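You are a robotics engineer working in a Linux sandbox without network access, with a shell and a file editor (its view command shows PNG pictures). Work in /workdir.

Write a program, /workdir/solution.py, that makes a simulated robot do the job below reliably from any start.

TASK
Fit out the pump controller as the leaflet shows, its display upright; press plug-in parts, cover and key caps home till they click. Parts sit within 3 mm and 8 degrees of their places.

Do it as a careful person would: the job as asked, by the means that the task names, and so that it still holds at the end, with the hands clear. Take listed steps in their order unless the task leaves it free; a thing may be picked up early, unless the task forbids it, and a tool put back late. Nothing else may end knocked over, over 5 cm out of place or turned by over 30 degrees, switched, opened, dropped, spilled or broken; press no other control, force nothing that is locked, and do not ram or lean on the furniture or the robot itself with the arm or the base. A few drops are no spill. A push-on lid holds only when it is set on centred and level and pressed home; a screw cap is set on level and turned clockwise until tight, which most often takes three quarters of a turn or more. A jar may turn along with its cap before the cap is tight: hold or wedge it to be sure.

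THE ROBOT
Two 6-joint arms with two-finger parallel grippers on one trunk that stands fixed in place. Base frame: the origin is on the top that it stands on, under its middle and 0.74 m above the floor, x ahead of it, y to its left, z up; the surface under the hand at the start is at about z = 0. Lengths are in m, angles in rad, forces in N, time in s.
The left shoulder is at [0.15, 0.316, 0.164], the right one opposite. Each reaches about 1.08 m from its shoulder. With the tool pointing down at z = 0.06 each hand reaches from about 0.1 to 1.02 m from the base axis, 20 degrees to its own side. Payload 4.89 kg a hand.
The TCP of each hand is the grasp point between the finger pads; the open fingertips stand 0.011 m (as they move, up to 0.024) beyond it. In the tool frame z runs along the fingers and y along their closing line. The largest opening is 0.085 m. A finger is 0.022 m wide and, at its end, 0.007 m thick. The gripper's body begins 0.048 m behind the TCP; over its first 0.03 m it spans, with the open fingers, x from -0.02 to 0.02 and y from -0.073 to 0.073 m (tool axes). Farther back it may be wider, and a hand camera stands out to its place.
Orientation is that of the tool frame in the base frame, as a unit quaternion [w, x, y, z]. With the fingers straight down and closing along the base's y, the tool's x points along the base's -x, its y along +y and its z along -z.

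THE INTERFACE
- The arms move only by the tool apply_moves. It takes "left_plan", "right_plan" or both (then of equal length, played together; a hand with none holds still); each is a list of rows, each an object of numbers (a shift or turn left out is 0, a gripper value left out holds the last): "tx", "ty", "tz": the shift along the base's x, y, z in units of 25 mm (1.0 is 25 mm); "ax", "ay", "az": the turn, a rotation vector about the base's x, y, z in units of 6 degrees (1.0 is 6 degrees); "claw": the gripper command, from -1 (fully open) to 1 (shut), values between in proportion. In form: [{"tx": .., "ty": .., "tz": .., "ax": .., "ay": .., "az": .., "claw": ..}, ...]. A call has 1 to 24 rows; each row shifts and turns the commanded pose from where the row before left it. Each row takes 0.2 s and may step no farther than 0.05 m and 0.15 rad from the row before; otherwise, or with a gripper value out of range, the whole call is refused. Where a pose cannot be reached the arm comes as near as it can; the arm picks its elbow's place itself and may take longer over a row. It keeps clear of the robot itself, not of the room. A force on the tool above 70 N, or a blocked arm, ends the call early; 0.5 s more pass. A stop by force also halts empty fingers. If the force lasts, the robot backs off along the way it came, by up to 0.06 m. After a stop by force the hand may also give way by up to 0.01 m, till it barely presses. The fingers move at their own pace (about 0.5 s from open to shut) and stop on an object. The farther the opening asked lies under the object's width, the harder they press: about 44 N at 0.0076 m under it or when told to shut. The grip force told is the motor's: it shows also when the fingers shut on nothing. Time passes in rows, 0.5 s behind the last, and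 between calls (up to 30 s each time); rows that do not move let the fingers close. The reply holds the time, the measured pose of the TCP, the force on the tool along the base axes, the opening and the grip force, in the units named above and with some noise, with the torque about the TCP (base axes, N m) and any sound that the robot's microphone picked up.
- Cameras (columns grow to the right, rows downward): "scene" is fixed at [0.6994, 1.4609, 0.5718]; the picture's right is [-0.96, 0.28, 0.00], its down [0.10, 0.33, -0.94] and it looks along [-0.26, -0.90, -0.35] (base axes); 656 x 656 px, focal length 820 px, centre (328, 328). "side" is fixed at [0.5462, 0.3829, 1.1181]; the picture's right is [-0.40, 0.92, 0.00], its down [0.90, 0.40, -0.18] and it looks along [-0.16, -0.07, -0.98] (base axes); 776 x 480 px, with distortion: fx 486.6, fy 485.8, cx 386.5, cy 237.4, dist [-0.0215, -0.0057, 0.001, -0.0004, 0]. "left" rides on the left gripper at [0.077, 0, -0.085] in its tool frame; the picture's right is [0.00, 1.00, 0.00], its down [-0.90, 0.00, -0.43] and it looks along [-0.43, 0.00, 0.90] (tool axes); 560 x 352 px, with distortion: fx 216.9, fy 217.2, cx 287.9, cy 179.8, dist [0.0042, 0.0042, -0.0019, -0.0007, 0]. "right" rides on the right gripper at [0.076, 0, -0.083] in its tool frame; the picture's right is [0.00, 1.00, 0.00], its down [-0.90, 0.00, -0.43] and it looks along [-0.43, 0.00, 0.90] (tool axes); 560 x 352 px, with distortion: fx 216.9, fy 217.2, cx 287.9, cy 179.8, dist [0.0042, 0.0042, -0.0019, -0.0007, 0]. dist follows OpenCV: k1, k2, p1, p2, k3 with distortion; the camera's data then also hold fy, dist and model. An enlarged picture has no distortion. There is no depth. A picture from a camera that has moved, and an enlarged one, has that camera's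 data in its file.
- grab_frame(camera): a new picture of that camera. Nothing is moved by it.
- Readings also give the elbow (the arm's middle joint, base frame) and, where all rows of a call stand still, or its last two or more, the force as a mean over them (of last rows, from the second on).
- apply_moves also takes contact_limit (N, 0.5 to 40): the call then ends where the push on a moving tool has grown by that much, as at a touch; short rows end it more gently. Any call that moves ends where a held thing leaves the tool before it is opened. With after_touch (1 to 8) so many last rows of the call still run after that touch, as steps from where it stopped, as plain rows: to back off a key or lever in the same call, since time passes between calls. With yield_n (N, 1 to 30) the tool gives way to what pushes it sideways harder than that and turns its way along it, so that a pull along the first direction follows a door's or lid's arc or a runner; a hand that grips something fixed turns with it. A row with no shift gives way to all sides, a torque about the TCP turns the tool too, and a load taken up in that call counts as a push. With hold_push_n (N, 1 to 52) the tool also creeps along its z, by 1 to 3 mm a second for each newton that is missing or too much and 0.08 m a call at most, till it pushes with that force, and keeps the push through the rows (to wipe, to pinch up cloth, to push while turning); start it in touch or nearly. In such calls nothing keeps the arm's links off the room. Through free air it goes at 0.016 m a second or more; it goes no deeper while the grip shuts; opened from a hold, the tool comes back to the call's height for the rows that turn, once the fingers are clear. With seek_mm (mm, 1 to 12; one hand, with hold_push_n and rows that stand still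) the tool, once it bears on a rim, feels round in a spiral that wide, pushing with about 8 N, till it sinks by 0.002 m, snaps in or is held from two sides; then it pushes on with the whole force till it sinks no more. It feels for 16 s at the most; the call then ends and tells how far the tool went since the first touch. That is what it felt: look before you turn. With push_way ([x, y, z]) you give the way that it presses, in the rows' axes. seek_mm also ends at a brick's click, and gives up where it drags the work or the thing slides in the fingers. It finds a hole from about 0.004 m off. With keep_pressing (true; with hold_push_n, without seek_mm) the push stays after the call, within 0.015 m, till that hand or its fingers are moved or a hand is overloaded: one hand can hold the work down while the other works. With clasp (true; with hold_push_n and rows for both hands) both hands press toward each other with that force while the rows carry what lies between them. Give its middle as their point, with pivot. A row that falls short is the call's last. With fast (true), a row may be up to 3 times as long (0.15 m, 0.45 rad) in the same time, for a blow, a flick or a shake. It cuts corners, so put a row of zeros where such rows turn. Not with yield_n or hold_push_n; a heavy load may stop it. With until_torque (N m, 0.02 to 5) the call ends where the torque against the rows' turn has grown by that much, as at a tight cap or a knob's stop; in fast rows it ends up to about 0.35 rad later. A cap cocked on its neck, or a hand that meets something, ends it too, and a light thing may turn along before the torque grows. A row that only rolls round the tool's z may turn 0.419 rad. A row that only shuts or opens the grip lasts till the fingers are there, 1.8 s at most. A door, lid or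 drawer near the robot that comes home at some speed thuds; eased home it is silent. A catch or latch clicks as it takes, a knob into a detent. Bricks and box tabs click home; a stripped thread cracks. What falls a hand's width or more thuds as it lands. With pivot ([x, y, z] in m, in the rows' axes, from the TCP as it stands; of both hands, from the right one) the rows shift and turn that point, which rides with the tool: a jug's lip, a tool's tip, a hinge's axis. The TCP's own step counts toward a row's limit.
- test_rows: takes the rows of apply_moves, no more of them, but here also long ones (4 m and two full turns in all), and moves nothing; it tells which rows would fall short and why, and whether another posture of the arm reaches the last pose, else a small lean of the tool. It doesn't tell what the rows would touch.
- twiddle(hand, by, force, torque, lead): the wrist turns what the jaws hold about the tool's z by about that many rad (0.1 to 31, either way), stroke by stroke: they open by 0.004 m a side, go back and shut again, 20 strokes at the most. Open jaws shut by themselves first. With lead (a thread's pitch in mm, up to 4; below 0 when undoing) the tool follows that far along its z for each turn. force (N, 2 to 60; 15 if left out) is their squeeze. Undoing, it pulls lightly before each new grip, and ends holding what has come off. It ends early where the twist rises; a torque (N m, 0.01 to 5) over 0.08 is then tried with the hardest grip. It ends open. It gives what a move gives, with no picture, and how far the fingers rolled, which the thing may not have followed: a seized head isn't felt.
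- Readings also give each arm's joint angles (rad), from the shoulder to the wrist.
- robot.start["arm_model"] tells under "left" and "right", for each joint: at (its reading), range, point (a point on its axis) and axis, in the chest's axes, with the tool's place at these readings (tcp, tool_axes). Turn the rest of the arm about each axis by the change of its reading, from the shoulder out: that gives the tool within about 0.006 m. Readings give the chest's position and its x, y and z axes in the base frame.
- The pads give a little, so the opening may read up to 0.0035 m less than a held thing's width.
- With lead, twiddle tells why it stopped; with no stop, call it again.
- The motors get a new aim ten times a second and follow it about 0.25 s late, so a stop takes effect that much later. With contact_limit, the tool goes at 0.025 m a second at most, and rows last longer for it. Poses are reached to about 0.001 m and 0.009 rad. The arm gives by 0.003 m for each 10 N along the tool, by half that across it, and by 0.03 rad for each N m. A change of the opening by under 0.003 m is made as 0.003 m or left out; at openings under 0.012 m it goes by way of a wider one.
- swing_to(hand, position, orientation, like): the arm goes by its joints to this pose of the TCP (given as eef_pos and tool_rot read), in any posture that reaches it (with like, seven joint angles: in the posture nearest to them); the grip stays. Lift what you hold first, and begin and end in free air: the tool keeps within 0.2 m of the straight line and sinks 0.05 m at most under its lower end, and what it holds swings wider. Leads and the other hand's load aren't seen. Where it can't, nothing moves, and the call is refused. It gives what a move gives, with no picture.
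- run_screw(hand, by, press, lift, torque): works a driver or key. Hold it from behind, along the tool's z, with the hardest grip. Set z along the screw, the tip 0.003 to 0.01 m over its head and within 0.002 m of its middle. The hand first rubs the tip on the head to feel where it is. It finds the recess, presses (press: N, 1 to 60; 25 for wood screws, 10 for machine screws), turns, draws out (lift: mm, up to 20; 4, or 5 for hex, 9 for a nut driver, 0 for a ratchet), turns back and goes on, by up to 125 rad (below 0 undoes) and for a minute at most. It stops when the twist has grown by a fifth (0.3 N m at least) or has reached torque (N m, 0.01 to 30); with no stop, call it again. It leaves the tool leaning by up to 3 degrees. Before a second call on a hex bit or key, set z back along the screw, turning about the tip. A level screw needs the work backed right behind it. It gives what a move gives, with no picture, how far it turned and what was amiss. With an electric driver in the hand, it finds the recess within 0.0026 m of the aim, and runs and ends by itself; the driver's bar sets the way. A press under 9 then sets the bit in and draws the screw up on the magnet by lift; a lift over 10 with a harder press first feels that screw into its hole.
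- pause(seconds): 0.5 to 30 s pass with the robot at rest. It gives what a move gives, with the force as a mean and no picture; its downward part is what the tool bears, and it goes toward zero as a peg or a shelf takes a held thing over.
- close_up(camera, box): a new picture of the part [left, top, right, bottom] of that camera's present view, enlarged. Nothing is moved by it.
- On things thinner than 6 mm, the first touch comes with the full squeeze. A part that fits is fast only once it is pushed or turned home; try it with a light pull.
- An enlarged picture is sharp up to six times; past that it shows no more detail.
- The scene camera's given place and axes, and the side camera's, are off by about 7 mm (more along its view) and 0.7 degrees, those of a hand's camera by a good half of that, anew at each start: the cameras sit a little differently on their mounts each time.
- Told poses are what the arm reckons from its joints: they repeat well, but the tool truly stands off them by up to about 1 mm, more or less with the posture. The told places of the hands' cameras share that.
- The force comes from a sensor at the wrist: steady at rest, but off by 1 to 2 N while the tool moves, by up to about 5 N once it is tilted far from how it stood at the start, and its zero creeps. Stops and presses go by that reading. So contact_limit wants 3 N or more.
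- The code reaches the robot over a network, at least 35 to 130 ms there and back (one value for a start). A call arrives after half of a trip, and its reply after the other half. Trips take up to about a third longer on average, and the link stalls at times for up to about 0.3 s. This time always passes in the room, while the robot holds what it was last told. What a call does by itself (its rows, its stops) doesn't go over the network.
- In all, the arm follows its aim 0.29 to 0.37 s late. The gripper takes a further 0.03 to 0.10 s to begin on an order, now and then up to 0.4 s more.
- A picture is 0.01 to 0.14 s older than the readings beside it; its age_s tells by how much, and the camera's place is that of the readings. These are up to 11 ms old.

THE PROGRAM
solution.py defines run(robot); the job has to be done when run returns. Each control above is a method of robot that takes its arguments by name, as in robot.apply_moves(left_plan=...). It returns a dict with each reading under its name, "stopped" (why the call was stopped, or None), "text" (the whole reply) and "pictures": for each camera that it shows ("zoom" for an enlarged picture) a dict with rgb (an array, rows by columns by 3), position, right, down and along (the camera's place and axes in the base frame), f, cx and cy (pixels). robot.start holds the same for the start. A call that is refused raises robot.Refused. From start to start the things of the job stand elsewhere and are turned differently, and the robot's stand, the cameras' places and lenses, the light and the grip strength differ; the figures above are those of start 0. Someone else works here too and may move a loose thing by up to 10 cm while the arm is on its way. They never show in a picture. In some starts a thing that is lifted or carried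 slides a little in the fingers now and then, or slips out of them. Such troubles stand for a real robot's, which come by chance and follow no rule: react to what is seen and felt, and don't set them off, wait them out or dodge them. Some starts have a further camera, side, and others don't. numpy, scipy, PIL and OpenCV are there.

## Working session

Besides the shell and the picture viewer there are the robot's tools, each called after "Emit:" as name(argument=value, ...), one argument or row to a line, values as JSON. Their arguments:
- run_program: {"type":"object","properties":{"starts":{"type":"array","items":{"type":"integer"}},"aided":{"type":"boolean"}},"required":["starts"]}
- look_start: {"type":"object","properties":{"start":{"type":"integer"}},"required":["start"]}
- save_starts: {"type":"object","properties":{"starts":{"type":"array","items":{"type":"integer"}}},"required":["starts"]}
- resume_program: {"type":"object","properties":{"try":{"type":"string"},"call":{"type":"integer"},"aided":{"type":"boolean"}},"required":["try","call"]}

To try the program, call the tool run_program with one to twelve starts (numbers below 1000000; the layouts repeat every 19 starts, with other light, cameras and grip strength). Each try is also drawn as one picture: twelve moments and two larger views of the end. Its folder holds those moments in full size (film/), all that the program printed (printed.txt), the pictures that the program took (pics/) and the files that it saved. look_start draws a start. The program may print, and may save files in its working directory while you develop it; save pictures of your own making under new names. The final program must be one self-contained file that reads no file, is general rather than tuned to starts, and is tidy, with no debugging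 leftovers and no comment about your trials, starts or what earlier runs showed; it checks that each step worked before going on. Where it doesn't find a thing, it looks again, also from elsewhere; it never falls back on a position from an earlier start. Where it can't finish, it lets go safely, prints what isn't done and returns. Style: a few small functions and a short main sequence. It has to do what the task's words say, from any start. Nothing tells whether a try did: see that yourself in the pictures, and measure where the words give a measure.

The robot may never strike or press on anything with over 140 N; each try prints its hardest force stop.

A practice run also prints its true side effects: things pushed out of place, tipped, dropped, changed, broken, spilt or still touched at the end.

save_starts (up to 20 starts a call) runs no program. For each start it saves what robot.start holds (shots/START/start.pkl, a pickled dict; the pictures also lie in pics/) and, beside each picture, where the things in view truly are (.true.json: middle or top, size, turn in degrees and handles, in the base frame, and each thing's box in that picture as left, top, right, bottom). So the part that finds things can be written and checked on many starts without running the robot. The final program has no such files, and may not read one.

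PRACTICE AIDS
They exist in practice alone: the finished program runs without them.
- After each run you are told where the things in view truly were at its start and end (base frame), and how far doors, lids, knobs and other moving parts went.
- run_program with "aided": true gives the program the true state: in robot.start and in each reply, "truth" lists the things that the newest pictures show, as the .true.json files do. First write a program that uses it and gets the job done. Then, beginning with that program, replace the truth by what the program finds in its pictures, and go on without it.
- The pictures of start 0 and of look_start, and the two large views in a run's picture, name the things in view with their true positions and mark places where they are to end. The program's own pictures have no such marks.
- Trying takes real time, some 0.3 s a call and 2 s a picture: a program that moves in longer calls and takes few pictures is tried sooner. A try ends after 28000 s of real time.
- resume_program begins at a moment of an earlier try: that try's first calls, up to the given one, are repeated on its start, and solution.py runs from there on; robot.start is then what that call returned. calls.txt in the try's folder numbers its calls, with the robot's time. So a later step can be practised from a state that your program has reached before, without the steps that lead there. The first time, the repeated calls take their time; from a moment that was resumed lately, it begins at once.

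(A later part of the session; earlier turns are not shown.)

```bash
cd /workdir && cat src/c_vision.py src/d_arm.py
```

```text
# ---------------------------------------------------------------- seeing

RESTING = np.array([8, 8, 0.3, 0.3, 0.3, 8])  # how far a guessed pose may be off: shifts, then turns
LEVEL = np.array([8, 8, 8, 0.7, 0.7, 8])
LOOSE = np.array([8, 8, 4, 6, 6, 8])
HELD = np.array([2, 0.5, 2, 1, 8, 1.5])  # in the tool's axes
MARKED = 0.2  # least log contrast of a label or hole


class View:
    """One picture of a hand camera; blinds are the (shape, pose) pairs that may hide something in it."""

    def __init__(self, picture, camera, blinds):
        self.camera, self.blinds = camera, blinds
        self.told = camera_pose(picture)
        self.focal, self.principal = picture["f"], np.array([picture["cx"], picture["cy"]]) - 0.5
        self.rgb = cv2.GaussianBlur(picture["rgb"].astype(np.float32), (0, 0), 0.8)
        self.grain = np.median(norm(self.rgb[2:] - self.rgb[:-2], axis=2)) / 2

    @property
    def pose(self):
        return self.told @ self.camera.mount

    @property
    def eye(self):
        return self.pose[:3, 3]

    def pixels(self, points):
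        local = place(inv(self.pose), points)
        return local[..., :2] * self.focal / np.maximum(local[..., 2:], 1) + self.principal

    def pixel_size(self, point):
        return place(inv(self.pose), point)[2] / self.focal

    def at_height(self, points, height):
        """Where the lines of sight through the points have that height."""
        return points + (self.eye - points) * (height - points[:, 2:]) / (self.eye[2] - points[:, 2:])

    def sample(self, image, points):
        """The image's values where the points lie in the picture, 0 outside it."""
        pixels = np.clip(self.pixels(points), -9, 9999).astype(np.float32)
        return cv2.remap(image, pixels.reshape(len(points), -1, 2), None, cv2.INTER_LINEAR).reshape(
            points.shape[:-1] + image.shape[2:])

    def shows(self, points, but=None):
        pixels = self.pixels(points)
        seen = ((pixels > 6) & (pixels < np.array(self.rgb.shape[1::-1]) - 7)).all(1)
        for shape, pose in self.blinds:
            if shape is not but:
                seen[seen] = ~shape.hides(place(inv(pose), points[seen]), place(inv(pose), self.eye), 0.3)
        return seen

    def edges(self, shape, pose):
        """Points and directions of the shape's edges that face the camera."""
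        edges = shape.edges_from(place(inv(pose), self.eye))
        return place(pose, edges[:, :3]), edges[:, 3:] @ pose[:3, :3].T

    def edge_field(self, blur):
        """For each pixel the direction of the edge there, as a doubled angle, weak edges fading out."""
        smooth = cv2.GaussianBlur(self.rgb, (0, 0), max(blur / 3, 0.5))
        gradient = np.gradient(smooth, axis=0) - 1j * np.gradient(smooth, axis=1)
        doubled = (gradient ** 2).sum(2)
        doubled /= np.abs(doubled) + (self.grain + 12 / max(blur, 2)) ** 2
        return cv2.GaussianBlur(np.dstack([doubled.real, doubled.imag]).astype(np.float32), (0, 0), blur / 2)

    def colour_map(self, colours):
        """1 where the picture has one of the named colours, judged against the mat's."""
        logs = np.log(self.rgb + 20) - np.log(self.camera.mat + 20)
        tint, shade = logs[..., [0, 2]] - logs[..., [1]] + TINTS["mat"], logs.mean(2)
        nearest = np.argmin([norm(tint - known, axis=2) for known in TINTS.values()], axis=0)
        maps = {colour: nearest == k for k, colour in enumerate(TINTS)}
        maps["black"] = maps["grey"] & (shade < -0.45) | maps["mat"] & (shade < -0.75)
        maps["grey"] &= shade > -0.6
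        maps["mat"] &= shade > -0.75
        return np.any([maps[colour] for colour in colours], axis=0).astype(np.float32)

    def mat_colour(self):
        """The commonest light blue of the picture."""
        rgb = self.rgb.reshape(-1, 3)
        rgb = rgb[(rgb[:, 1] > 70) & (rgb[:, 2] > 1.03 * rgb[:, 0]) & (rgb[:, 2] < 250)]
        tint = np.log((rgb[:, [0, 2]] + 20) / (rgb[:, [1]] + 20))
        usual = norm(tint - np.median(tint, axis=0), axis=1)
        return np.median(rgb[usual <= np.median(usual)], axis=0)


def camera_pose(picture):
    axes = Rotation.from_matrix(np.column_stack([picture["right"], picture["down"], picture["along"]]))
    return frame(1000 * np.asarray(picture["position"]), axes.as_matrix())


def match_edges(view, shape, pose, reach):
    """Edge points of the model, the way across each, and how far that way the picture has its edge (or NaN)."""
    points, along = view.edges(shape, pose)
    seen = view.shows(points, but=shape)
    points, along = points[seen], along[seen]
    across = unit(np.cross(points - view.eye, along))
    if not len(points):
        return points, across, np.empty(0)
    step = 0.7 * view.pixel_size(points.mean(0))
    count = max(round(reach / step), 4) + 2
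    offsets = np.arange(-count, count + 1) * step
    comb = points[:, None] + offsets[:, None] * across[:, None]
    profile = np.mean([view.sample(view.rgb, comb + k * step * along[:, None]) for k in (-3, 0, 3)], axis=0)
    slope = norm(profile[:, 2:] - profile[:, :-2], axis=2) / 1.4
    before, here, after, offsets = slope[:, :-2], slope[:, 1:-1], slope[:, 2:], offsets[2:-2]
    is_edge = (here >= before) & (here > after) & (here > 1.5 * view.grain + 0.8)
    merit = is_edge * np.sqrt(here) * np.exp(-(offsets / offsets[-1]) ** 2)
    exact = offsets + step * (before - after) / np.minimum(2 * (before - 2 * here + after), -1e-6)
    return points, across, np.where(is_edge.any(1), exact[np.arange(len(points)), merit.argmax(1)], np.nan)


def fit(views, shape, guess, slack, reach, axes=np.eye(3)):
    """The pose near the guess at which the shape's edges lie best on those of the views."""
    axes = block_diag(axes, axes)
    pose, moved, prior = guess, np.zeros(6), axes / slack ** 2 @ axes.T
    for reach in np.geomspace(reach, max(reach / 6, 0.8), 4):
        pivot, table = place(pose, shape.middle), []
        for view in views:
            points, across, offset = match_edges(view, shape, pose, reach)
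            weight = 2 / (0.2 + view.pixel_size(pivot)) ** 2 / (1 + len(points)) ** 0.4 + np.zeros(len(points))
            table.append(np.column_stack([across, np.radians(np.cross(points - pivot, across)), offset, weight]))
        table, step = np.vstack(table), np.zeros(6)
        rows, offsets, weights = np.split(table[np.isfinite(table[:, 6])], [6, 7], axis=1)
        for spread in np.geomspace(reach / 2, reach / 5, 4):
            weighted = (rows * weights / (1 + ((offsets - rows @ step[:, None]) / spread) ** 2)).T
            step = np.linalg.solve(weighted @ rows + prior, weighted @ offsets[:, 0] - prior @ moved)
        pose, moved = frame(pivot + step[:3]) @ turn(step[3:]) @ frame(-pivot) @ pose, moved + step
    return pose


def agreement(view, shape, pose, least=0.3):
    """The share of the model's visible edges that the picture has; less if under the least share is visible."""
    tolerance = 0.4 + 0.8 * view.pixel_size(place(pose, shape.middle))
    offset = match_edges(view, shape, pose, 2 * tolerance)[2]
    return (np.abs(offset) < tolerance).sum() / max(len(offset), least * len(shape.edges))


def search(view, thing, rest, spot, reach):
    """Rough poses round the spot, the best two among its headings."""
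    shape, step = thing.shape, max(reach / 11, 1)
    grid = np.array(list(product(np.arange(-11, 12) * step, repeat=2)))
    grid = grid[norm(grid, axis=1) <= reach] @ [X, Y]
    field = view.edge_field(1.2 * step / view.pixel_size(spot))
    results, stride = [], len(shape.edges) // 200 + 1
    for heading in thing.headings:
        pose = shift(*spot[:2]) @ turn(Z, heading) @ rest
        points, along = (part[::stride] for part in view.edges(shape, pose))
        doubled = np.exp(2j * np.angle((view.pixels(points + along) - view.pixels(points)) @ [1, 1j]))
        scores = (view.sample(field, grid[:, None] + points) @ [1, 1j] / doubled).real.sum(1)
        scores /= max(len(points), 0.4 * len(shape.edges) / stride)
        results.append((scores.max(), frame(grid[scores.argmax()]) @ pose))
    scores = np.array([score for score, _ in results])
    peaks = scores * (scores >= np.roll(scores, 1)) * (scores >= np.roll(scores, -1))
    return [results[k][1] for k in np.argsort(-peaks)[:2]]


def oriented(views, thing, pose):
    """The pose or its half-turned twin, if the pictures show that the twin has the mark in the right place."""
    if not thing.sign:
        return pose
    *marks, normal, half = thing.sign
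    evidence = 0
    for view, (twin, side) in product(views, [(pose, 1), (pose @ half, -1)]):
        points = [place(twin, mark) for mark in marks]
        if unit(view.eye - points[1][0]) @ twin[:3, :3] @ normal > 0.35 and view.shows(points[1], thing.shape).all():
            light, dark = (np.median(view.sample(view.rgb, each).sum(1)) + 15 for each in points)
            evidence += side * (np.log(light / dark) - MARKED)
    return pose if evidence >= 0 else pose @ half


def colour_share(view, thing, pose):
    """How much of the thing's visible surface has its colours; in the shade, grey looks like the mat."""
    shape = thing.shape
    skin = shape.skin(shape.size.max() / 7)
    skin = skin[~shape.hides(skin, place(inv(pose), view.eye))]
    points = place(pose, shape.middle + 0.85 * (skin - shape.middle))
    return view.sample(view.colour_map(thing.colours + ["mat"] * ("grey" in thing.colours)), points).mean()


def isolation(view, shape, pose):
    """How much of the picture just round the shape is bare mat, known things left aside."""
    points, along = view.edges(shape, pose)
    across = 2.5 * unit(np.cross(points - view.eye, along))
    beside = np.vstack([points + across, points - across])
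    beyond = beside + 150 * unit(beside - view.eye)
    is_free = view.shows(beyond, shape) & ~shape.hides(place(inv(pose), beyond), place(inv(pose), view.eye), 1.5)
    return (view.sample(view.colour_map(["mat"]), beside) @ is_free + 3) / (is_free.sum() + 3)


def likeness(view, thing, pose):
    """From 0 to 1, how well the picture shows the thing at that pose."""
    score = agreement(view, thing.shape, pose)
    if isinstance(thing, Part) and score > 0.5:
        score *= min(isolation(view, thing.shape, pose) + 0.2, 1) * min(colour_share(view, thing, pose) + 0.6, 1)
    return score


def recognise(view, thing, spot, reach, rests, slack):
    """The thing's likeliest pose near the spot, and how alike it is to the picture."""
    poses = [oriented([view], thing, fit([view], thing.shape, guess, slack, max(reach / 6, 2.5)))
             for rest in rests for guess in search(view, thing, rest, spot, reach)]
    return max(((pose, likeness(view, thing, pose)) for pose in poses), key=lambda found: found[1])


def likely_spots(view, thing):
    """Where the picture has a patch of the thing's colours and size, the likeliest first."""
    span = np.arange(-480, 481, 3.0)
    grid = np.dstack(np.meshgrid(view.eye[0] + span, view.eye[1] + span, 10.0)).reshape(len(span), -1, 3)
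    inner, outer = np.sort(thing.shape.size)[1] / 9, np.sort(thing.shape.size)[1] / 3 + 2
    own, mat = (view.sample(view.colour_map(colours), grid) for colours in (thing.colours, ["mat"]))
    patch = cv2.GaussianBlur(own, (0, 0), inner) - cv2.GaussianBlur(own, (0, 0), outer)
    patch *= 0.3 + cv2.GaussianBlur(mat, (0, 0), outer)
    is_peak = (patch > 0.04) & (patch == cv2.dilate(patch, np.ones((int(3 * inner) + 5,) * 2)))
    spots = grid[is_peak][np.argsort(-patch[is_peak])]
    return view.at_height(spots, np.mean([place(rest, thing.shape.middle)[2] for rest in thing.rests[:2]]))


# ---------------------------------------------------------------- the arms

DOWN = turn(Y, 180)


class Mishap(Exception):
    """A step did not go as planned; another try may."""


def fingertip(opening):
    """How far the fingertips stand beyond the TCP."""
    return np.sqrt(57.5 ** 2 - (opening / 2 - 5.7) ** 2) - 33


def gripper(opening):
    tip = fingertip(opening)
    solids = [block(0, 0, 39, 124 + opening / 4, -80, tip - 52), rod(0, 0, 80, -200, -72), block(-45, 0, 22, 34, -112, -72)]
    for side, (width, thickness, back, front) in product((-1, 1), [(22, 7, 38, 0), (16, 12, 38, 7), (30, 26, 55, 36)]):
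        solids.append(block(0, side * (opening + thickness) / 2, width, thickness, tip - back, tip - front))
    return Shape(solids)


@cache
def gripper_skin(opening):
    return gripper(opening).skin(15)


class Camera:
    """A hand camera: its told place on the tool, the correction to that, and the mat's colour in its pictures."""

    def __init__(self, picture, tool):
        self.on_tool, self.mount, self.mat = inv(tool) @ camera_pose(picture), np.eye(4), None
        self.focal, self.principal = picture["f"], np.array([picture["cx"], picture["cy"]])
        self.is_calibrated = False
        self.size = np.array(picture["rgb"].shape[1::-1])

    def box(self, tool, point, span):
        """The part of the view that has the point in its middle and is about span high there."""
        local = place(inv(tool @ self.on_tool @ self.mount), point)
        depth = max(local[2], 1)
        half = np.round(self.size / 2 * np.clip(span * self.focal / depth / self.size[1], 1 / 6, 1))
        middle = np.clip(np.round(local[:2] * self.focal / depth + self.principal), half, self.size - half)
        return [int(value) for value in (*(middle - half), *(middle + half))]


class Arm:
    """One arm: its readings, where its links lie for a pose of the tool, and its moves."""

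    UPPER, FORE, SHOULDER, OFFSET, KNUCKLE, WRIST = 425, 392, 138, 134, 100, 242
    RADII = np.array([75, 64] + [62] * 5 + [58] + [46] * 6 + [46] * 4 + [22])
    NEAR_BASE = 7  # so many of these balls make up the base and the upper arm

    def __init__(self, robot, side):
        self.robot, self.side, self.reply = robot, side, robot.start
        self.sense = 1 if side == "left" else -1
        self.base = 1000 * np.add(robot.start["arm_model"][side]["point"][0], robot.start["chest position"])
        self.camera = Camera(robot.start["pictures"][side], self.pose)
        self.held = None  # pose of the part in the fingers, in the tool's frame

    @property
    def pose(self):
        w, x, y, z = self.reply[f"{self.side}_tool_rot"]
        return frame(1000 * np.array(self.reply[f"{self.side}_eef_pos"]), Rotation.from_quat([x, y, z, w]).as_matrix())

    @property
    def opening(self):
        return 1000 * self.reply[f"{self.side}_width"]

    def bearing(self, point):
        return np.degrees(np.arctan2(point[1] - self.base[1], point[0] - self.base[0]))

    def stance(self, bearing, radius, height):
        """The tool pointing down at that place round the arm's base, its camera toward the base."""
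        return shift(*self.base[:2], height) @ turn(Z, bearing) @ shift(x=radius) @ DOWN

    def plane(self, positions, pointing):
        """For tool positions and directions: the wrist's middle, the normal of the arm's plane, the wrist's axis."""
        wrist = positions - self.WRIST * pointing
        out = wrist - self.base
        heading = np.arctan2(out[:, 1], out[:, 0]) + self.sense * np.arcsin(
            self.OFFSET / np.maximum(norm(out[:, :2], axis=1), self.OFFSET))
        normal = Y * np.cos(heading)[:, None] - X * np.sin(heading)[:, None]
        return wrist, normal, unit(np.cross(pointing, normal))

    def rolls(self, tools):
        """The last joint's angle."""
        axis = self.plane(tools[:, :3, 3], tools[:, :3, 2])[2]
        return np.degrees(np.arctan2((axis * tools[:, :3, 1]).sum(1), -(axis * tools[:, :3, 0]).sum(1)))

    def links(self, tools):
        """Centres of the balls that stand for the links, and whether the joints allow each pose."""
        wrist, normal, axis = self.plane(tools[:, :3, 3], tools[:, :3, 2])
        aside, knuckle = -self.sense * normal, wrist - self.KNUCKLE * axis
        end = knuckle - self.OFFSET * aside - self.base
        span = norm(end, axis=1, keepdims=True)
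        along = (self.UPPER ** 2 - self.FORE ** 2 + span ** 2) / (2 * span)
        rise = np.sqrt(np.maximum(self.UPPER ** 2 - along ** 2, 0))
        elbow, base = self.base + (along * end + rise * np.cross(end, normal)) / span, self.base + 0 * end
        balls = [base * (1, 1, 0.3), base, *(np.linspace(base, elbow, 5) + self.SHOULDER * aside),
                 *np.linspace(elbow, base + end, 7), *np.linspace(base + end, knuckle, 3)[1:], wrist,
                 wrist + 60 * tools[:, :3, 2], (tools @ [80, 0, -97, 1])[:, :3]]
        allowed = (span[:, 0] > 150) & (span[:, 0] < self.UPPER + self.FORE - 15) & (np.abs(self.rolls(tools)) < 168)
        return np.stack(balls, 1), allowed & (norm((wrist - self.base)[:, :2], axis=1) > self.OFFSET + 30)

    def distance(self, points, tool=None):
        """How far the points are from this arm and its hand."""
        tool = self.pose if tool is None else tool
        balls = np.vstack([self.links(tool[None])[0][0], place(tool, np.outer([-110, -50, 0], Z))])
        return (cdist(points.reshape(-1, 3), balls) - [*self.RADII, 55, 75, 50]).min(1).reshape(points.shape[:-1])

    def room(self, tools, opening, obstacles, spare=0, load=np.empty((0, 3))):
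        """For each pose, the least gap from the arm, its hand and its load to the obstacles, margins taken off."""
        tools, skin = np.array(tools), gripper_skin(round(opening))
        margins = np.maximum(np.clip(0.12 * (fingertip(opening) - skin[:, 2]), 1, 10), spare)
        margins = np.concatenate([margins, np.full(len(load), spare), self.RADII[self.NEAR_BASE:] + 10])
        hand = np.vstack([skin, load]) @ tools[:, :3, :3].transpose(0, 2, 1) + tools[:, None, :3, 3]
        balls, allowed = self.links(tools)
        points = np.concatenate([hand, balls[:, self.NEAR_BASE:]], axis=1)
        gaps = np.min([points[..., 2]] + [obstacle.distance(points) for obstacle in obstacles], axis=0) - margins
        front = np.concatenate([hand[:, ::5], balls[:, -1:]], axis=1)
        own = norm(front[:, :, None] - balls[:, None, :-5], axis=3) - self.RADII[:-5] - 25
        return np.where(allowed, np.minimum(gaps.min(1), own.min((1, 2))), -np.inf)

    def swing(self, a, b):
        """Poses from a to b that go round the arm's base and roll the wrist within its range."""
        ends = np.array([a, b])
        out = ends[:, :3, 3] - self.base
        ends = np.column_stack([np.arctan2(out[:, 1], out[:, 0]), norm(out[:, :2], axis=1), ends[:, 2, 3],
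                                np.radians(self.rolls(ends)), ends[:, :3, 2]])

        def poses(count):
            bearing, radius, height, roll, *pointing = np.linspace(*ends, count + 1).T[..., None]
            positions = self.base * (1, 1, 0) + radius * (X * np.cos(bearing) + Y * np.sin(bearing)) + height * Z
            pointing = unit(np.hstack(pointing))
            back = -self.plane(positions, pointing)[2]
            sideways = back * np.cos(roll) + np.cross(pointing, back) * np.sin(roll)
            return [frame(p, np.column_stack([x, np.cross(z, x), z])) for p, x, z in zip(positions, sideways, pointing)]

        steps = [step_between(*pair) for pair in pairwise(poses(4))]
        return poses(int(4 * max(max(norm(move) / 44, norm(spin) / 7.5) for move, spin in steps)) + 1)[1:]

    def route(self, start, end, opening, obstacles, load=np.empty((0, 3)), by=()):
        """The lowest clear way from start to end: up, across (by one of the given poses if need be), down."""
        if self.room([end], opening, obstacles, 0, load)[0] <= 0:
            return None
        lowest, squeezed = max(start[2, 3], end[2, 3]), min(self.room([start], opening, obstacles, 0, load)[0] - 1, 0)
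        heights = [lowest] + [height for height in (80, 120, 170, 260, 380) if height > lowest + 20]
        for via, height in product([[], *([pose] for pose in by)], heights):
            corners = [shift(z=height - pose[2, 3]) @ pose for pose in (start, *via, end)]
            across = [pose for pair in pairwise(corners) for pose in self.swing(*pair)]
            up, down = line(start, corners[0]), line(corners[-1], end)
            if (self.room(across, opening, obstacles, 12, load).min() > 0
                    and self.room(down, opening, obstacles, 0, load).min() > 0
                    and self.room(up, opening, obstacles, 0, load).min() > squeezed):
                return up + across + down

    def rows(self, poses):
        steps = [step_between(*pair) for pair in pairwise([self.pose, *poses])]
        return [dict(zip(("tx", "ty", "tz", "ax", "ay", "az"), map(float, (*move / 25, *spin / 6)))) for move, spin in steps]

    def accepts(self, poses):
        """Whether the robot itself finds that it can go through these poses."""
        picked = [poses[k] for k in np.unique(np.linspace(0, len(poses) - 1, 24).round().astype(int))]
        return not self.robot.test_rows(**{f"{self.side}_plan": self.rows(picked)}).get(f"{self.side} hand would fall short")

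    def send(self, rows, **options):
        """Play the rows; tells why they were stopped, if they were."""
        for first in range(0, len(rows), 24):
            self.reply = self.robot.apply_moves(**{f"{self.side}_plan": rows[first:first + 24]}, **options)
            if self.reply["stopped"]:
                return self.reply["stopped"]

    def follow(self, poses):
        poses = [pose for pair in pairwise([self.pose, *poses]) for pose in line(*pair, 49, 8.5)]
        stop = self.send(self.rows(poses) + [{}])
        if stop or not is_near(self.pose, poses[-1], 5, 2):
            raise Mishap(stop or "the arm fell short")

    def feel(self, goal, force, pace=4):
        """Go straight toward the goal until something is touched; tells whether it was."""
        return bool(self.send(self.rows(line(self.pose, goal, pace)), contact_limit=force))

    def press(self, force, **options):
        """Push along the fingers with that force; tells whether something clicked."""
        self.send([{}] * 10, hold_push_n=force, **options)
        return self.heard_click()

    def heard_click(self):
        return any(sound in str(self.reply.get("heard")) for sound in ("snap", "click"))

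    def grip(self, opening):
        self.send([{"claw": float(np.clip(1 - opening / 42.5, -1, 1))}])
```

```bash
cd /workdir && cat src/e_bench.py
```

```text
# ---------------------------------------------------------------- finding things

OPEN = 85
SURE = 0.75  # likeness at which a thing counts as seen


class Bench:
    """What the robot knows of its workplace. The arm that does the fitting comes first."""

    def __init__(self, robot):
        self.robot, self.arms = robot, [Arm(robot, "left"), Arm(robot, "right")]
        self.housing, self.furnishings, self.parts = housing(), furnishings(), parts_in_order()
        self.things = [self.housing, *self.furnishings, *self.parts]
        self.mast, self.wall = Thing("mast", MAST, pose=np.eye(4)), Thing("wall", BACK_WALL)

    def known(self, but=None):
        return [thing for thing in (self.mast, self.wall, *self.things) if thing.pose is not None and thing is not but]

    def other(self, arm):
        return self.arms[1 - self.arms.index(arm)]

    def obstacles(self, arm, but=None):
        return self.known(but) + [self.other(arm)]

    def blinds(self, arm):
        bases = [(ARM_BASE, shift(*each.base[:2])) for each in self.arms]
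        return [(gripper(arm.opening), arm.pose), *bases, *((thing.shape, thing.pose) for thing in self.known())]

    def landmark(self):
        """What shows where the housing is: itself, or its cover once that is on."""
        return next((part for part in self.parts if part.name == "cover" and part.is_fitted), self.housing)

    def put_housing(self, pose):
        for thing in [self.housing, self.wall] + [part for part in self.parts if part.is_fitted]:
            thing.pose = levelled(pose) @ thing.seat

    def look(self, arm, point=None, span=np.inf):
        """A picture with the point in its middle, about span high there; the whole view if none is given."""
        box = arm.camera.box(arm.pose, np.zeros(3) if point is None else point, span)
        picture = self.robot.close_up(camera=arm.side, box=box)["pictures"]["zoom"]
        view = View(picture, arm.camera, self.blinds(arm))
        if arm.camera.mat is None:
            arm.camera.mat = view.mat_colour()
        return view

    def way(self, arm, goal, opening, part=None):
        """A clear way to the goal that the robot accepts, if there is one; part is what the hand carries."""
        load = place(arm.held, part.shape.skin(part.shape.size.max() / 8)) if part else np.empty((0, 3))
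        by = [arm.stance(arm.bearing(pose[:3, 3]), 420, 0) for pose in (arm.pose, goal)]
        way = arm.route(arm.pose, goal, opening, self.obstacles(arm, part), load, by)
        return way if way and arm.accepts(way) else None

    def go(self, arm, goal, part=None):
        """Bring the hand to the goal, if there is a clear way; tells whether there was."""
        way = self.way(arm, goal, arm.opening, part)
        if way:
            arm.follow(way)
        return bool(way)


def make_way(bench, arm, places):
    """Fold the arm up where it least hinders the other from working at these places."""
    lanes = np.linspace(bench.other(arm).base, places, 5) * (1, 1, 0)
    lanes = np.vstack([lanes + height * Z for height in (100, 300, 500)])
    stances = [arm.stance(bearing, 330, 400) for bearing in range(-135, 136, 15)]
    stances = [tool for tool in stances if arm.room([tool], OPEN, bench.obstacles(arm), 60)[0] > 0]
    for stance in sorted(stances, key=lambda tool: np.exp(-arm.distance(lanes, tool) / 80).sum()):
        if bench.go(arm, stance):
            return


def ring(centre, radius, count):
    return [centre + radius * turn(Z, 360 * k / count)[:3, 0] for k in range(count)]


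def lookouts(arm, point, distance):
    """Four poses over the point, or as near as the arm comes, with the wrist rolled by quarter turns."""
    stance = arm.stance(arm.bearing(point), np.clip(norm((point - arm.base)[:2]), 300, 800), point[2] + distance)
    poses = [stance @ turn(Z, roll - 15 * arm.sense) for roll in (-135, -45, 45, 135)]
    return sorted(poses, key=lambda pose: abs(np.diff(arm.rolls(np.array([arm.pose, pose])))[0]))


def on_top(bench, view, spots):
    """Where the lines of sight to these spots come down on the housing, a holder or the cover."""
    rays = np.linspace(view.eye, spots, 200, axis=1)
    supports = [thing for thing in bench.known() if 100 < thing.shape.size.max() < 300]
    is_close = np.min([thing.distance(rays) for thing in supports], axis=0) < 4
    return rays[np.arange(len(rays)), is_close.argmax(1)][is_close.any(1)]


def identify(bench, arm, things, spot, level, rests, slack):
    """Give its pose to the one of these things that is seen at the spot, if any is."""
    view = bench.look(arm, spot, max(thing.span for thing in things))
    found = [(*recognise(view, thing, spot, thing.span / 6, [shift(z=level) @ rest for rest in thing.rests[:rests]], slack),
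              thing) for thing in things]
    pose, score, thing = max(found, key=lambda each: each[1])
    if score > SURE:
        thing.pose = pose


def scan(bench, arm, things, rests=2, slack=RESTING, raised=False):
    """Look for those of the things that are missing, from where the hand is; raised, on top of others too."""
    wide = bench.look(arm)
    for thing in sorted((thing for thing in things if thing.pose is None), key=lambda thing: -thing.shape.size.prod()):
        wide.blinds = bench.blinds(arm)
        spots = likely_spots(wide, thing) if thing.pose is None else np.empty((0, 3))
        is_bare = wide.shows(wide.at_height(spots, 3))
        places = [(spot, 0) for spot in spots[is_bare][:4]]
        places += [(spot, spot[2] - 6) for spot in on_top(bench, wide, spots[~is_bare])[:4]] if raised else []
        for spot, level in places:
            rivals = [other for other in things if other.pose is None and set(other.colours) & set(thing.colours)
                      and 0.5 < other.span / thing.span < 2]
            if thing.pose is None:
                identify(bench, arm, rivals, spot, level, rests, slack)


def look_for(bench, arm, things, centre, stops=16, **options):
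    """Scan from over the centre, then from places round it, until none of the things is missing."""
    centre = centre * (1, 1, 0)
    stands = lookouts(arm, centre, 300)
    stands += [lookouts(arm, point, 300)[k] for k in (0, 2) for point in ring(centre, 230, 6)]
    for stand in stands[:stops]:
        if any(thing.pose is None for thing in things) and bench.go(arm, stand):
            scan(bench, arm, things, **options)


def find_housing(bench):
    for arm in bench.arms:
        arm.follow(line(arm.pose, shift(z=400 - arm.pose[2, 3]) @ arm.pose))
        bench.go(arm, arm.stance(arm.bearing(arm.pose[:3, 3]), 360, 400))
    for roll, arm in product((0, 90, -90), bench.arms):
        if bench.go(arm, arm.stance(arm.bearing(arm.pose[:3, 3]), 360, 400) @ turn(Z, roll)):
            scan(bench, arm, [bench.housing], slack=LEVEL)
        if bench.housing.pose is not None:
            return bench.put_housing(bench.housing.pose)
    raise Mishap("the housing is nowhere to be seen")


def solve_mount(told, seen):
    """The camera's mount with which the housing's poses in the camera, at these told poses of it, agree best."""
    corners = np.array(list(product((-50, 50), (-35, 35), [30])))

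    def misfit(guess):
        cameras = told @ frame(guess[:3]) @ turn(guess[3:6])
        points = np.array([place(pose, corners) for pose in cameras @ seen])
        errors = points - place(levelled(told[0] @ seen[0]) @ shift(*guess[6:8]) @ turn(Z, guess[8]), corners)
        sight = unit(points - cameras[:, None, :3, 3])
        errors -= 0.7 * sight * (errors * sight).sum(2, keepdims=True)
        return np.append(errors, guess[:6] * np.repeat([0.08, 0.8], 3))

    best = least_squares(misfit, np.zeros(9), loss="soft_l1", f_scale=0.4).x
    return frame(best[:3]) @ turn(best[3:6])


def calibrate(bench, arm):
    """Correct the hand camera's mount, so that the housing is seen in one place from near and far on all sides."""
    mark, told, seen = bench.landmark(), [], []
    for distance, aside in ((190, 70), (65, 0)):
        for k, stand in enumerate(lookouts(arm, mark.centre(), distance)):
            if not bench.go(arm, stand @ shift(y=aside * (-1) ** k)):
                continue
            view = bench.look(arm, mark.centre(), 190)
            pose, score = recognise(view, mark, mark.centre(), 25, [mark.seat], LEVEL)
            if score > SURE:
                told.append(view.told)
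                seen.append(inv(view.pose) @ fit([view], mark.shape, pose, LEVEL, 1.5) @ inv(mark.seat))
                arm.camera.mount = solve_mount(np.array(told), np.array(seen))
                bench.put_housing(view.pose @ seen[-1])
    if len(seen) < 3:
        raise Mishap("the housing is not seen well enough")
    arm.camera.mat, arm.camera.is_calibrated = bench.look(arm).mat_colour(), True


def survey(bench):
    """Find the housing, give the work to the nearer arm, and find all that lies about."""
    find_housing(bench)
    centre = bench.housing.centre()
    bench.arms.sort(key=lambda arm: norm(arm.base - centre))
    make_way(bench, bench.arms[1], ring(centre, 350, 12))
    calibrate(bench, bench.arms[0])
    bench.furnishings[0].headings = heading_of(bench.housing.pose) + np.arange(-30, 31, 2.5)  # the leaflet faces the work
    look_for(bench, bench.arms[0], bench.furnishings, centre)
    look_for(bench, bench.arms[0], bench.parts, centre, stops=10)
    look_for(bench, bench.arms[0], bench.parts, centre, stops=4, slack=LOOSE, raised=True)


def meeting_point(views, points):
    """Where the views' lines of sight through these points come nearest to each other."""
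    sights = [unit(point - view.eye) for view, point in zip(views, points)]
    squeezes = [np.eye(3) - 0.999 * np.outer(sight, sight) for sight in sights]
    return np.linalg.solve(sum(squeezes), sum(squeeze @ point for squeeze, point in zip(squeezes, points)))


def close_views(bench, arm, part):
    """Up to two near pictures of the part's place from different sides."""
    views, centre = [], part.centre()
    for stand in (pose @ shift(x=25) for height in (60, 140, 260) for pose in lookouts(arm, centre, height)):
        eye = (stand @ arm.camera.on_tool)[:3, 3]
        if len(views) < 2 and all(norm((eye - view.eye)[:2]) > 80 for view in views) and bench.go(arm, stand):
            view = bench.look(arm, centre, part.span)
            views += [view] * int(view.shows(view.edges(part.shape, part.pose)[0], part.shape).mean() > 0.5)
    return views


def locate(bench, arm, part):
    """Measure the part's pose from close by; tells whether it is still about where it was."""
    views, centre, shape = close_views(bench, arm, part), part.centre(), part.shape
    if len(views) < 2:
        return True
    found = [recognise(view, part, centre, part.span / 6, [shift(*-centre[:2]) @ part.pose], LOOSE) for view in views]
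    middle = meeting_point(views, [place(pose, shape.middle) for pose, _ in found])
    guesses = [frame(middle - place(pose, shape.middle)) @ pose for pose, _ in found]
    poses = [oriented(views, part, fit(views, shape, guess, LOOSE, 3)) for guess in guesses]
    scores = [np.mean([likeness(view, part, pose) for view in views]) for pose in poses]
    pose = poses[np.argmax(scores)]
    rest = part.nearest_rest(pose)
    flat = levelled(pose @ inv(rest)) @ rest
    part.pose = flat if is_near(flat @ frame(shape.middle), pose @ frame(shape.middle), 2.5, 5) else pose
    return max(scores) > SURE - 0.05
```

```bash
cd /workdir && cat src/f_job.py; cat src/z_dev.py; cat build.py
```

```text
# ---------------------------------------------------------------- choosing grips and places

BACK = 45  # how far behind its grip the hand stops for a last look
LIFT = 25
STEEPEST = 56  # how far the hand may lean

Grip = namedtuple("Grip", "hand width opening")  # hand: the tool's pose in the part's frame


def grip_at(tips, closing, pointing, width, gap):
    axes = np.column_stack([np.cross(closing, pointing), closing, pointing])
    return Grip(frame(tips - fingertip(width) * pointing, axes), width, width + gap)


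def top_grips(part, gap):
    """The grips by which the part is pressed in, if it stands on its foot."""
    return [grip_at(part.hold * Z, heading[:3, 0], -Z, part.jaw, gap) for heading in part.turns if part.pose[2, 2] > 0.9]


def side_grips(part, rest, gap, aside):
    """The grips by which the part can be taken as it lies and put down in that rest, the least leaning first."""
    shape, ups = part.shape, np.array([part.pose[2, :3], rest[2, :3]])
    across = [heading[:3, k] for heading in part.twins for k in (1, 0)] + [Z]
    for lean, closing, side in product((10, 0, -10, 20, -20, 35, -35), across, (1, -1)):
        width = shape.size[0] if len(part.twins) > 2 and closing[2] == 0 else shape.size @ np.abs(closing)
        down = -ups.sum(0) + closing * (ups.sum(0) @ closing)
        if np.abs(ups @ closing).max() > 0.2 or norm(down) < 1 or width + gap > OPEN:
            continue
        pointing = turn(side * closing, lean)[:3, :3] @ unit(down)
        tips = shape.middle + 5 * pointing + aside * np.cross(closing, pointing)
        for up, pose in zip(ups, (part.nearest_rest(part.pose), rest)):
            tips = tips + up * max(2 + 11 * norm(np.cross(up, pointing)) - place(pose, tips)[2], 0)
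        if (-ups @ pointing).min() > np.cos(np.radians(STEEPEST)):
            yield grip_at(tips, side * closing, pointing, width, gap)


def hand_room(bench, arm, part, tool, opening, back=BACK):
    """The least gap round the hand at that pose and on its way in along the fingers."""
    tools = [tool @ shift(z=-distance) for distance in np.linspace(0, back, 4)] + [shift(z=LIFT) @ tool]
    return arm.room(tools, opening, bench.obstacles(arm, part)).min()


def can_take(bench, arm, part, grip):
    tool = part.pose @ grip.hand
    return (hand_room(bench, arm, part, tool, grip.opening) > 0
            and bench.way(arm, tool @ shift(z=-BACK), grip.opening) is not None)


def wrist_strain(arm, tool):
    return abs(arm.rolls(tool[None])[0]) / 180


def seating_plan(bench, arm, part):
    """A grip from above and the seated pose to go with it, with the most room for the fingers at the seat."""
    options = {}
    for gap in (12, 5):
        for grip, twin in product(top_grips(part, gap), part.twins):
            at_seat = (part.seat @ twin @ grip.hand).round(3)
            key = (at_seat + 0.0).tobytes()
            if key not in options:
                options[key] = hand_room(bench, arm, part, bench.housing.pose @ at_seat, part.jaw + 5), []
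            options[key][1].append((grip, part.seat @ twin))
    for room, plans in sorted(options.values(), key=lambda option: -min(option[0], 3)):
        plans.sort(key=lambda plan: wrist_strain(arm, part.pose @ plan[0].hand) - plan[0].opening)
        for grip, seat in plans if room > -1 else ():
            if can_take(bench, arm, part, grip):
                return grip, seat
    return None


def carrying_plan(bench, arm, part):
    """A grip and the rest in which the part is put down with it; upright if that can be."""
    lying = [rest @ twin for rest in part.rests[1:-1] for twin in part.twins]
    for rests in ([part.rests[0]], lying):
        for (gap, aside), rest in product([(12, 0), (5, 0), (5, 6), (5, -6)], rests):
            grips = top_grips(part, gap) if rest is part.rests[0] and not aside else []
            for grip in (*grips, *side_grips(part, rest, gap, aside)):
                if can_take(bench, arm, part, grip):
                    return grip, rest
    return None


def free_places(bench, arm, part, rest):
    """Poses of the held part on bare mat where the fitting arm can get at it, the handiest first."""
    fitter, centre = bench.arms[0], bench.housing.centre() * (1, 1, 0)
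    spots = np.array([spot for radius in range(130, 400, 30) for spot in ring(centre, radius, 36)])
    gaps = np.min([thing.distance(spots + 5 * Z) for thing in bench.obstacles(arm, part)], axis=0)
    gaps -= norm(part.shape.size) / 2
    reach = norm((spots - fitter.base)[:, :2], axis=1)
    costs = norm(spots - centre, axis=1) + norm(spots - arm.pose[:3, 3], axis=1) / 2 - 3 * np.minimum(gaps, 60)
    costs += np.random.default_rng().uniform(0, 30, len(spots))
    usable = (gaps > 20) & (reach > 330) & (reach < 720) & (spots[:, 0] > 100)
    for spot in spots[usable][np.argsort(costs[usable])][:60]:
        if fitter.room([fitter.stance(fitter.bearing(spot), norm((spot - fitter.base)[:2]), 80)], OPEN, bench.known(part)) > 0:
            poses = [frame(spot) @ turn(Z, heading) @ rest for heading in range(0, 360, 30)]
            yield from sorted(poses, key=lambda pose: wrist_strain(arm, pose @ inv(arm.held)))


# ---------------------------------------------------------------- handling parts

def take(bench, arm, part, grip):
    """Check the part from just behind the grip, close the fingers on it and lift it."""
    arm.grip(grip.opening)
    if not bench.go(arm, part.pose @ grip.hand @ shift(z=-BACK)):
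        raise Mishap("there is no clear way to it")
    view = bench.look(arm, part.centre(), part.span)
    seen = fit([view], part.shape, part.pose, RESTING / (3, 3, 1, 1, 1, 2), 3)
    part.pose = oriented([view], part, seen)
    if part.pose is not seen or agreement(view, part.shape, seen, 0.15) < 0.6:
        raise Mishap("it does not lie as expected")
    tool = part.pose @ grip.hand
    arm.follow([tool @ shift(z=10 - BACK)])
    if arm.feel(tool, 5):
        raise Mishap("the fingers met something")
    arm.grip(0)
    if abs(arm.opening - grip.width) > 3.5:
        arm.grip(grip.opening)
        raise Mishap("the fingers missed it")
    arm.held = inv(arm.pose) @ part.pose
    arm.held[1, 3] -= place(arm.held, part.shape.middle)[1]
    arm.follow([shift(z=LIFT) @ arm.pose])


def check_hold(bench, arm, part):
    """Measure how the part sits in the fingers; tells whether it was seen there."""
    part.pose = arm.pose @ arm.held
    if arm.opening < 4:
        raise Mishap("it has slipped out")
    view = bench.look(arm, part.centre(), part.span)
    for slid, turned in product((0, 5), (0, 15, -15)):
        tips = arm.pose @ shift(z=fingertip(arm.opening) - 4)
        guess = shift(z=-slid) @ tips @ turn(Y, turned) @ inv(tips) @ part.pose
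        pose = fit([view], part.shape, guess, HELD, 3, arm.pose[:3, :3])
        if agreement(view, part.shape, pose, 0.1) > 0.7:
            part.pose, arm.held = pose, inv(arm.pose) @ pose
            return True
    return False


def let_go(arm, part, gap):
    part.pose, arm.held = arm.pose @ arm.held, None
    arm.grip(arm.opening + gap)
    arm.follow([arm.pose @ shift(z=-BACK)])


def put_down(bench, arm, part, rest):
    """Set the held part down by feel on a free place."""
    for pose in free_places(bench, arm, part, rest):
        tool = pose @ inv(arm.held)
        if hand_room(bench, arm, part, shift(z=2) @ tool, arm.opening + 30) > 0 and bench.go(arm, shift(z=LIFT) @ tool, part):
            break
    else:
        raise Mishap("there is no room to put it down")
    check_hold(bench, arm, part)
    tool = pose @ inv(arm.held)
    arm.follow([shift(z=LIFT - 5) @ tool])
    if arm.feel(shift(z=9) @ tool, 4) or not arm.feel(shift(z=-6) @ tool, 3, pace=1):
        raise Mishap("it did not come down on the mat")
    let_go(arm, part, 12)


def measure_housing(bench, arm):
    """Bring the housing's pose up to date, since it has play in its jig."""
    mark = bench.landmark()
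    view = bench.look(arm, mark.centre(), 170)
    bench.put_housing(fit([view], mark.shape, mark.pose, np.array([1, 1, 0.3, 0.1, 0.1, 0.5]), 2) @ inv(mark.seat))


def entry_height(bench, part, seat):
    """How far over its seat the part is clear of the housing and all that is in it."""
    skin = place(bench.housing.pose @ seat, part.shape.skin(part.shape.size.max() / 15))
    return next(rise for rise in range(100)
                if min(thing.distance(skin + rise * Z).min() for thing in bench.known(part)) > 0.5)


def standing_proud(bench, arm, part, seat):
    """How far the picture shows the part over its seat; None if it is not in its socket."""
    measure_housing(bench, arm)
    part.pose = bench.housing.pose @ seat
    view = bench.look(arm, part.centre(), part.span)
    poses = [fit([view], part.shape, shift(z=rise) @ part.pose, np.array([0.15, 0.15, 3, 0.5, 0.5, 0.5]), 2) for rise in (0, 4, 8)]
    pose = max(poses, key=lambda pose: agreement(view, part.shape, pose, 0.1))
    return pose[2, 3] - seat[2, 3] if agreement(view, part.shape, pose, 0.1) > 0.6 else None


def press_in(bench, arm, part, seat):
    """Carry the held part over its seat, line it up, feel it in and press until it clicks."""
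    entry = entry_height(bench, part, seat)
    if not bench.go(arm, shift(z=entry + 14) @ bench.housing.pose @ seat @ inv(arm.held), part):
        raise Mishap("there is no clear way to its seat")
    gripped = arm.held
    if not check_hold(bench, arm, part) or not is_near(gripped, arm.held, 4, 6):
        raise Mishap("it has slid in the fingers")
    measure_housing(bench, arm)
    tool = bench.housing.pose @ seat @ inv(arm.held)
    for rise in (6, 2):
        arm.follow([shift(z=entry + rise) @ tool])
    arm.feel(tool, 5, pace=2)
    clicked = arm.heard_click() or arm.press(30, seek_mm=3) or arm.press(45)
    let_go(arm, part, 5)
    proud = standing_proud(bench, arm, part, seat)
    if not clicked:
        raise Mishap("it did not click")
    part.is_fitted = True


# ---------------------------------------------------------------- the job

def take_over(bench, arm, places):
    """Get this arm ready to work at these places, with the other out of its way."""
    make_way(bench, bench.other(arm), places)
    if not arm.camera.is_calibrated:
        calibrate(bench, arm)


def find(bench, part):
    """Measure where the part is; if it is not where it was, search near there, then everywhere with both hands."""
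    fitter, helper = bench.arms
    centre = bench.housing.centre()
    last = centre if part.pose is None else part.centre()
    if part.pose is not None and locate(bench, fitter, part):
        return
    alike = [other for other in bench.parts if not other.is_fitted and set(other.colours) & set(part.colours)]
    for arm, things, place_to_look, stops in [(fitter, [part], last, 4), (fitter, alike, centre, 16), (helper, alike, centre, 16)]:
        for thing in things:
            thing.pose = None
        if arm is helper:
            take_over(bench, helper, ring(centre, 350, 12))
        look_for(bench, arm, things, place_to_look, stops, rests=6, slack=LOOSE, raised=True)
        if arm is helper:
            take_over(bench, fitter, ring(centre, 350, 12))
        if part.pose is not None and locate(bench, fitter, part):
            return
    part.pose = None
    raise Mishap("it is nowhere to be seen")


def move_over(bench, part):
    """Put the part down on a free place, upright if that can be; the second arm fetches what the first cannot."""
    arm = bench.arms[0]
    plan = carrying_plan(bench, arm, part)
    if not plan:
        arm = bench.arms[1]
        take_over(bench, arm, [part.centre(), bench.housing.centre()])
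        plan = locate(bench, arm, part) and carrying_plan(bench, arm, part)
    if not plan:
        raise Mishap("neither hand can get at it")
    take(bench, arm, part, plan[0])
    put_down(bench, arm, part, plan[1])
    if arm is not bench.arms[0]:
        take_over(bench, bench.arms[0], ring(bench.housing.centre(), 350, 12))
        find(bench, part)


def free_hands(bench, part):
    """After a mishap: back off, put down what is still held, and give the room back to the fitting arm."""
    for arm in bench.arms:
        if arm.held is not None and arm.opening < 4:
            part.pose, arm.held = arm.pose @ arm.held, None
        if arm.held is None and arm.pose[2, 3] < 130:
            arm.follow([arm.pose @ shift(z=-BACK)])
        elif arm.held is not None:
            arm.follow([shift(z=LIFT) @ arm.pose])
            check_hold(bench, arm, part)
            put_down(bench, arm, part, part.nearest_rest(part.pose))
    take_over(bench, bench.arms[0], ring(bench.housing.centre(), 350, 12))


def fit_part(bench, part):
    arm = bench.arms[0]
    find(bench, part)
    for _ in range(4):
        plan = seating_plan(bench, arm, part)
        if plan:
            take(bench, arm, part, plan[0])
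            return press_in(bench, arm, part, plan[1])
        move_over(bench, part)
    raise Mishap("it cannot be taken from above")


def persist(bench, part, tries=8):
    """Fit the part, beginning afresh after each mishap."""
    for count in range(tries):
        try:
            if count:
                free_hands(bench, part)
            return fit_part(bench, part)
        except Mishap as mishap:
            print(f"{part.name}: {mishap}")
    free_hands(bench, part)
    raise Mishap(f"the {part.name} could not be fitted")


def run(robot):
    bench = Bench(robot)
    try:
        survey(bench)
        for part in bench.parts:
            persist(bench, part)
    except Mishap as mishap:
        print(f"Stopped: {mishap}. Not done: {', '.join(part.name for part in bench.parts if not part.is_fitted)}.")
# ---- development hooks (not part of the final program)
import pickle as _pk, time as _time, traceback as _tb
_N=[0]; _T=[0]; _B=[None]; _CALLS=[0]
def log(*a):
    with open('log.txt','a') as f: print(f'[{_T[0]:.0f}|{_CALLS[0]}]',*a,file=f)
def _p(pose):
    if pose is None: return None
    up=pose[2,:3]; k=np.abs(up).argmax(); h=pose[:3,0] if k==2 else pose[:3,2]
    return f"({pose[0,3]:.1f},{pose[1,3]:.1f},{pose[2,3]:.1f}) {'+-'[int(up[k]<0)]}{'xyz'[k]} off={np.degrees(np.arccos(min(1,abs(up[k])))):.1f} yaw={np.degrees(np.arctan2(h[1],h[0])):.1f}"
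def _d(a,b):
    m,s=step_between(a,b); return f"{m.round(1).tolist()} {s.round(1).tolist()}"
def draw(view,shape,pose,text):
    im=np.clip(view.rgb,0,255).astype(np.uint8).copy()
    if pose is not None:
        tol=0.4+0.8*view.pixel_size(place(pose,shape.middle)); pts,_,off=match_edges(view,shape,pose,2*tol)
        for (u,v),o in zip(view.pixels(pts),off): cv2.circle(im,(int(round(u)),int(round(v))),1,(255,0,255) if abs(o)<tol else (255,255,0),-1)
    _N[0]+=1; cv2.putText(im,f'{_N[0]} {text}',(4,20),0,0.6,(255,0,0),2); cv2.imwrite(f'd{_N[0]:04d}.jpg',im[...,::-1]); return f'#{_N[0]}'
_V=[]
def _wrap(name,after,owner=None):
    f=getattr(owner,name) if owner else globals()[name]
    def g(*a,**k):
        pre=dict(t=_time.process_time(),held=[x.held for x in a if isinstance(x,Arm)],pose=[x.pose for x in a if isinstance(x,Part)],housing=_B[0] and _B[0].housing.pose,nv=len(_V))
        try: r=f(*a,**k)
        except Mishap as e:
            if not getattr(e,'told',0): e.told=1; log('MISHAP in',name,e)
            if name=='take': after(pre,None,*a,**k)
            raise
        after(pre,r,*a,**k); return r
    setattr(owner,name,g) if owner else globals().__setitem__(name,g)
def _look(pre,v,bench,arm,point=None,span=None):
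    _B[0]=bench; _V.append(v)
    if len(_V)>8: _V[-9]=None
    if point is None: log('wide',draw(v,None,None,'wide'),arm.side,_p(arm.pose))
_wrap('look',_look,Bench)
_REC=[]
_wrap('recognise',lambda pre,r,view,thing,*a:_REC.append((r[1],thing,r[0])))
def _identify(pre,r,bench,arm,things,*a):
    R=sorted(_REC[-len(things):],key=lambda x:-x[0]); s,t,p=R[0]
    log('identify',draw(_V[-1],t.shape,p,f'{t.name} {s:.2f}'),'OK' if s>SURE else 'no',[(x[1].name,round(float(x[0]),2)) for x in R],_p(p),f"{_time.process_time()-pre['t']:.1f}s")
_wrap('identify',_identify)
def _locate(pre,r,bench,arm,part):
    V=[v for v in _V[pre['nv']:] if v]
    log('locate',part.name,arm.side,r,[draw(v,part.shape,part.pose,'locate '+part.name) for v in V],[round(float(likeness(v,part,part.pose)),2) for v in V],_p(part.pose),'moved',_d(pre['pose'][0],part.pose))
_wrap('locate',_locate)
_wrap('calibrate',lambda pre,r,bench,arm:log('mount',arm.side,_d(np.eye(4),arm.camera.mount),'housing',_p(bench.housing.pose),[round(float(x[0]),2) for x in _REC[-8:]]))
def _take(pre,r,bench,arm,part,grip):
    if len(_V)>pre['nv']: log('take',part.name,arm.side,draw(_V[-1],part.shape,part.pose,'take '+part.name),f'a={agreement(_V[-1],part.shape,part.pose,0.15):.2f}','seen',_d(pre['pose'][0],part.pose),f'width {arm.opening:.1f}/{grip.width:.0f}/{grip.opening:.0f}','tool',_p(arm.pose),'held',None if arm.held is None else _d(inv(grip.hand),arm.held))
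_wrap('take',_take)
def _hold(pre,r,bench,arm,part):
    c=frame(part.shape.middle)
    log('hold',r,draw(_V[-1],part.shape,part.pose,'hold '+part.name),f'a={agreement(_V[-1],part.shape,part.pose,0.1):.2f}','slid',_d(pre['held'][0]@c,arm.held@c),f'w={arm.opening:.1f}')
_wrap('check_hold',_hold)
_wrap('put_down',lambda pre,r,bench,arm,part,rest:log('put',part.name,_p(part.pose)))
_wrap('measure_housing',lambda pre,r,bench,arm:log('housing',draw(_V[-1],bench.landmark().shape,bench.landmark().pose,'housing'),_d(pre['housing'],bench.housing.pose)))
_wrap('standing_proud',lambda pre,r,bench,arm,part,seat:log('proud',draw(_V[-1],part.shape,part.pose,'seated '+part.name),r,f'a={agreement(_V[-1],part.shape,part.pose,0.1):.2f}'))
for _n in ('seating_plan','carrying_plan'): _wrap(_n,lambda pre,r,bench,arm,part,_n=_n:log(_n,part.name,arm.side,r is not None,f"{_time.process_time()-pre['t']:.1f}s") if r is None or _time.process_time()-pre['t']>2 else None)
def _send(pre,r,arm,rows,**o):
    R=arm.reply; _T[0]=R['t']
    if r or R.get('heard') or 'hold_push_n' in o:
        rel=''
        if arm.held is not None and _B[0]: rel='part in housing '+_p(inv(_B[0].housing.pose)@arm.pose@arm.held)
        log('  send',o,'stopped:',r and r[:90],'heard:',R.get('heard'),'F',R[arm.side+'_ft_force'],rel,{k:v for k,v in R.items() if 'went' in k or 'seek' in k})
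_wrap('send',_send,Arm)
_wrap('accepts',lambda pre,r,arm,poses:r or log('REFUSED',arm.side,_p(poses[-1])),Arm)
class _Counting:
    def __init__(s,r): s._r=r
    def __getattr__(s,n):
        f=getattr(s._r,n)
        if n not in ('apply_moves','close_up','test_rows','pause'): return f
        def g(**k): _CALLS[0]+=1; return f(**k)
        return g
_wrap('persist',lambda pre,r,bench,part:(log('DONE',part.name,f'cpu {_time.process_time():.0f}'),_pk.dump(dict(poses={t.name:t.pose for t in bench.things},fitted=[p.name for p in bench.parts if p.is_fitted],cams=[(a.side,a.camera.mount,a.camera.mat,a.camera.is_calibrated) for a in bench.arms]),open(f'state{_CALLS[0]}.pkl','wb'))))
_wrap('survey',lambda pre,r,bench:(log('SURVEY missing',[t.name for t in bench.things if t.pose is None]),_pk.dump({t.name:t.pose for t in bench.things},open('poses.pkl','wb'))))
_run=run
def run(robot):
    try: _run(_Counting(robot))
    except Exception: log(_tb.format_exc()); raise
    finally: print('end',_T[0],_CALLS[0],round(_time.process_time()))
import sys,glob,os
os.chdir(os.path.dirname(os.path.abspath(__file__)))
core=''.join(open(f).read() for f in sorted(glob.glob('src/[a-y]_*.py')))
open('dev/core.py','w').write(core)
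open('solution.py','w').write(core+''.join('\n\n'+open(f'src/z_{a}.py').read() for a in sys.argv[1:]))
print(len(core.splitlines()),'lines')
```

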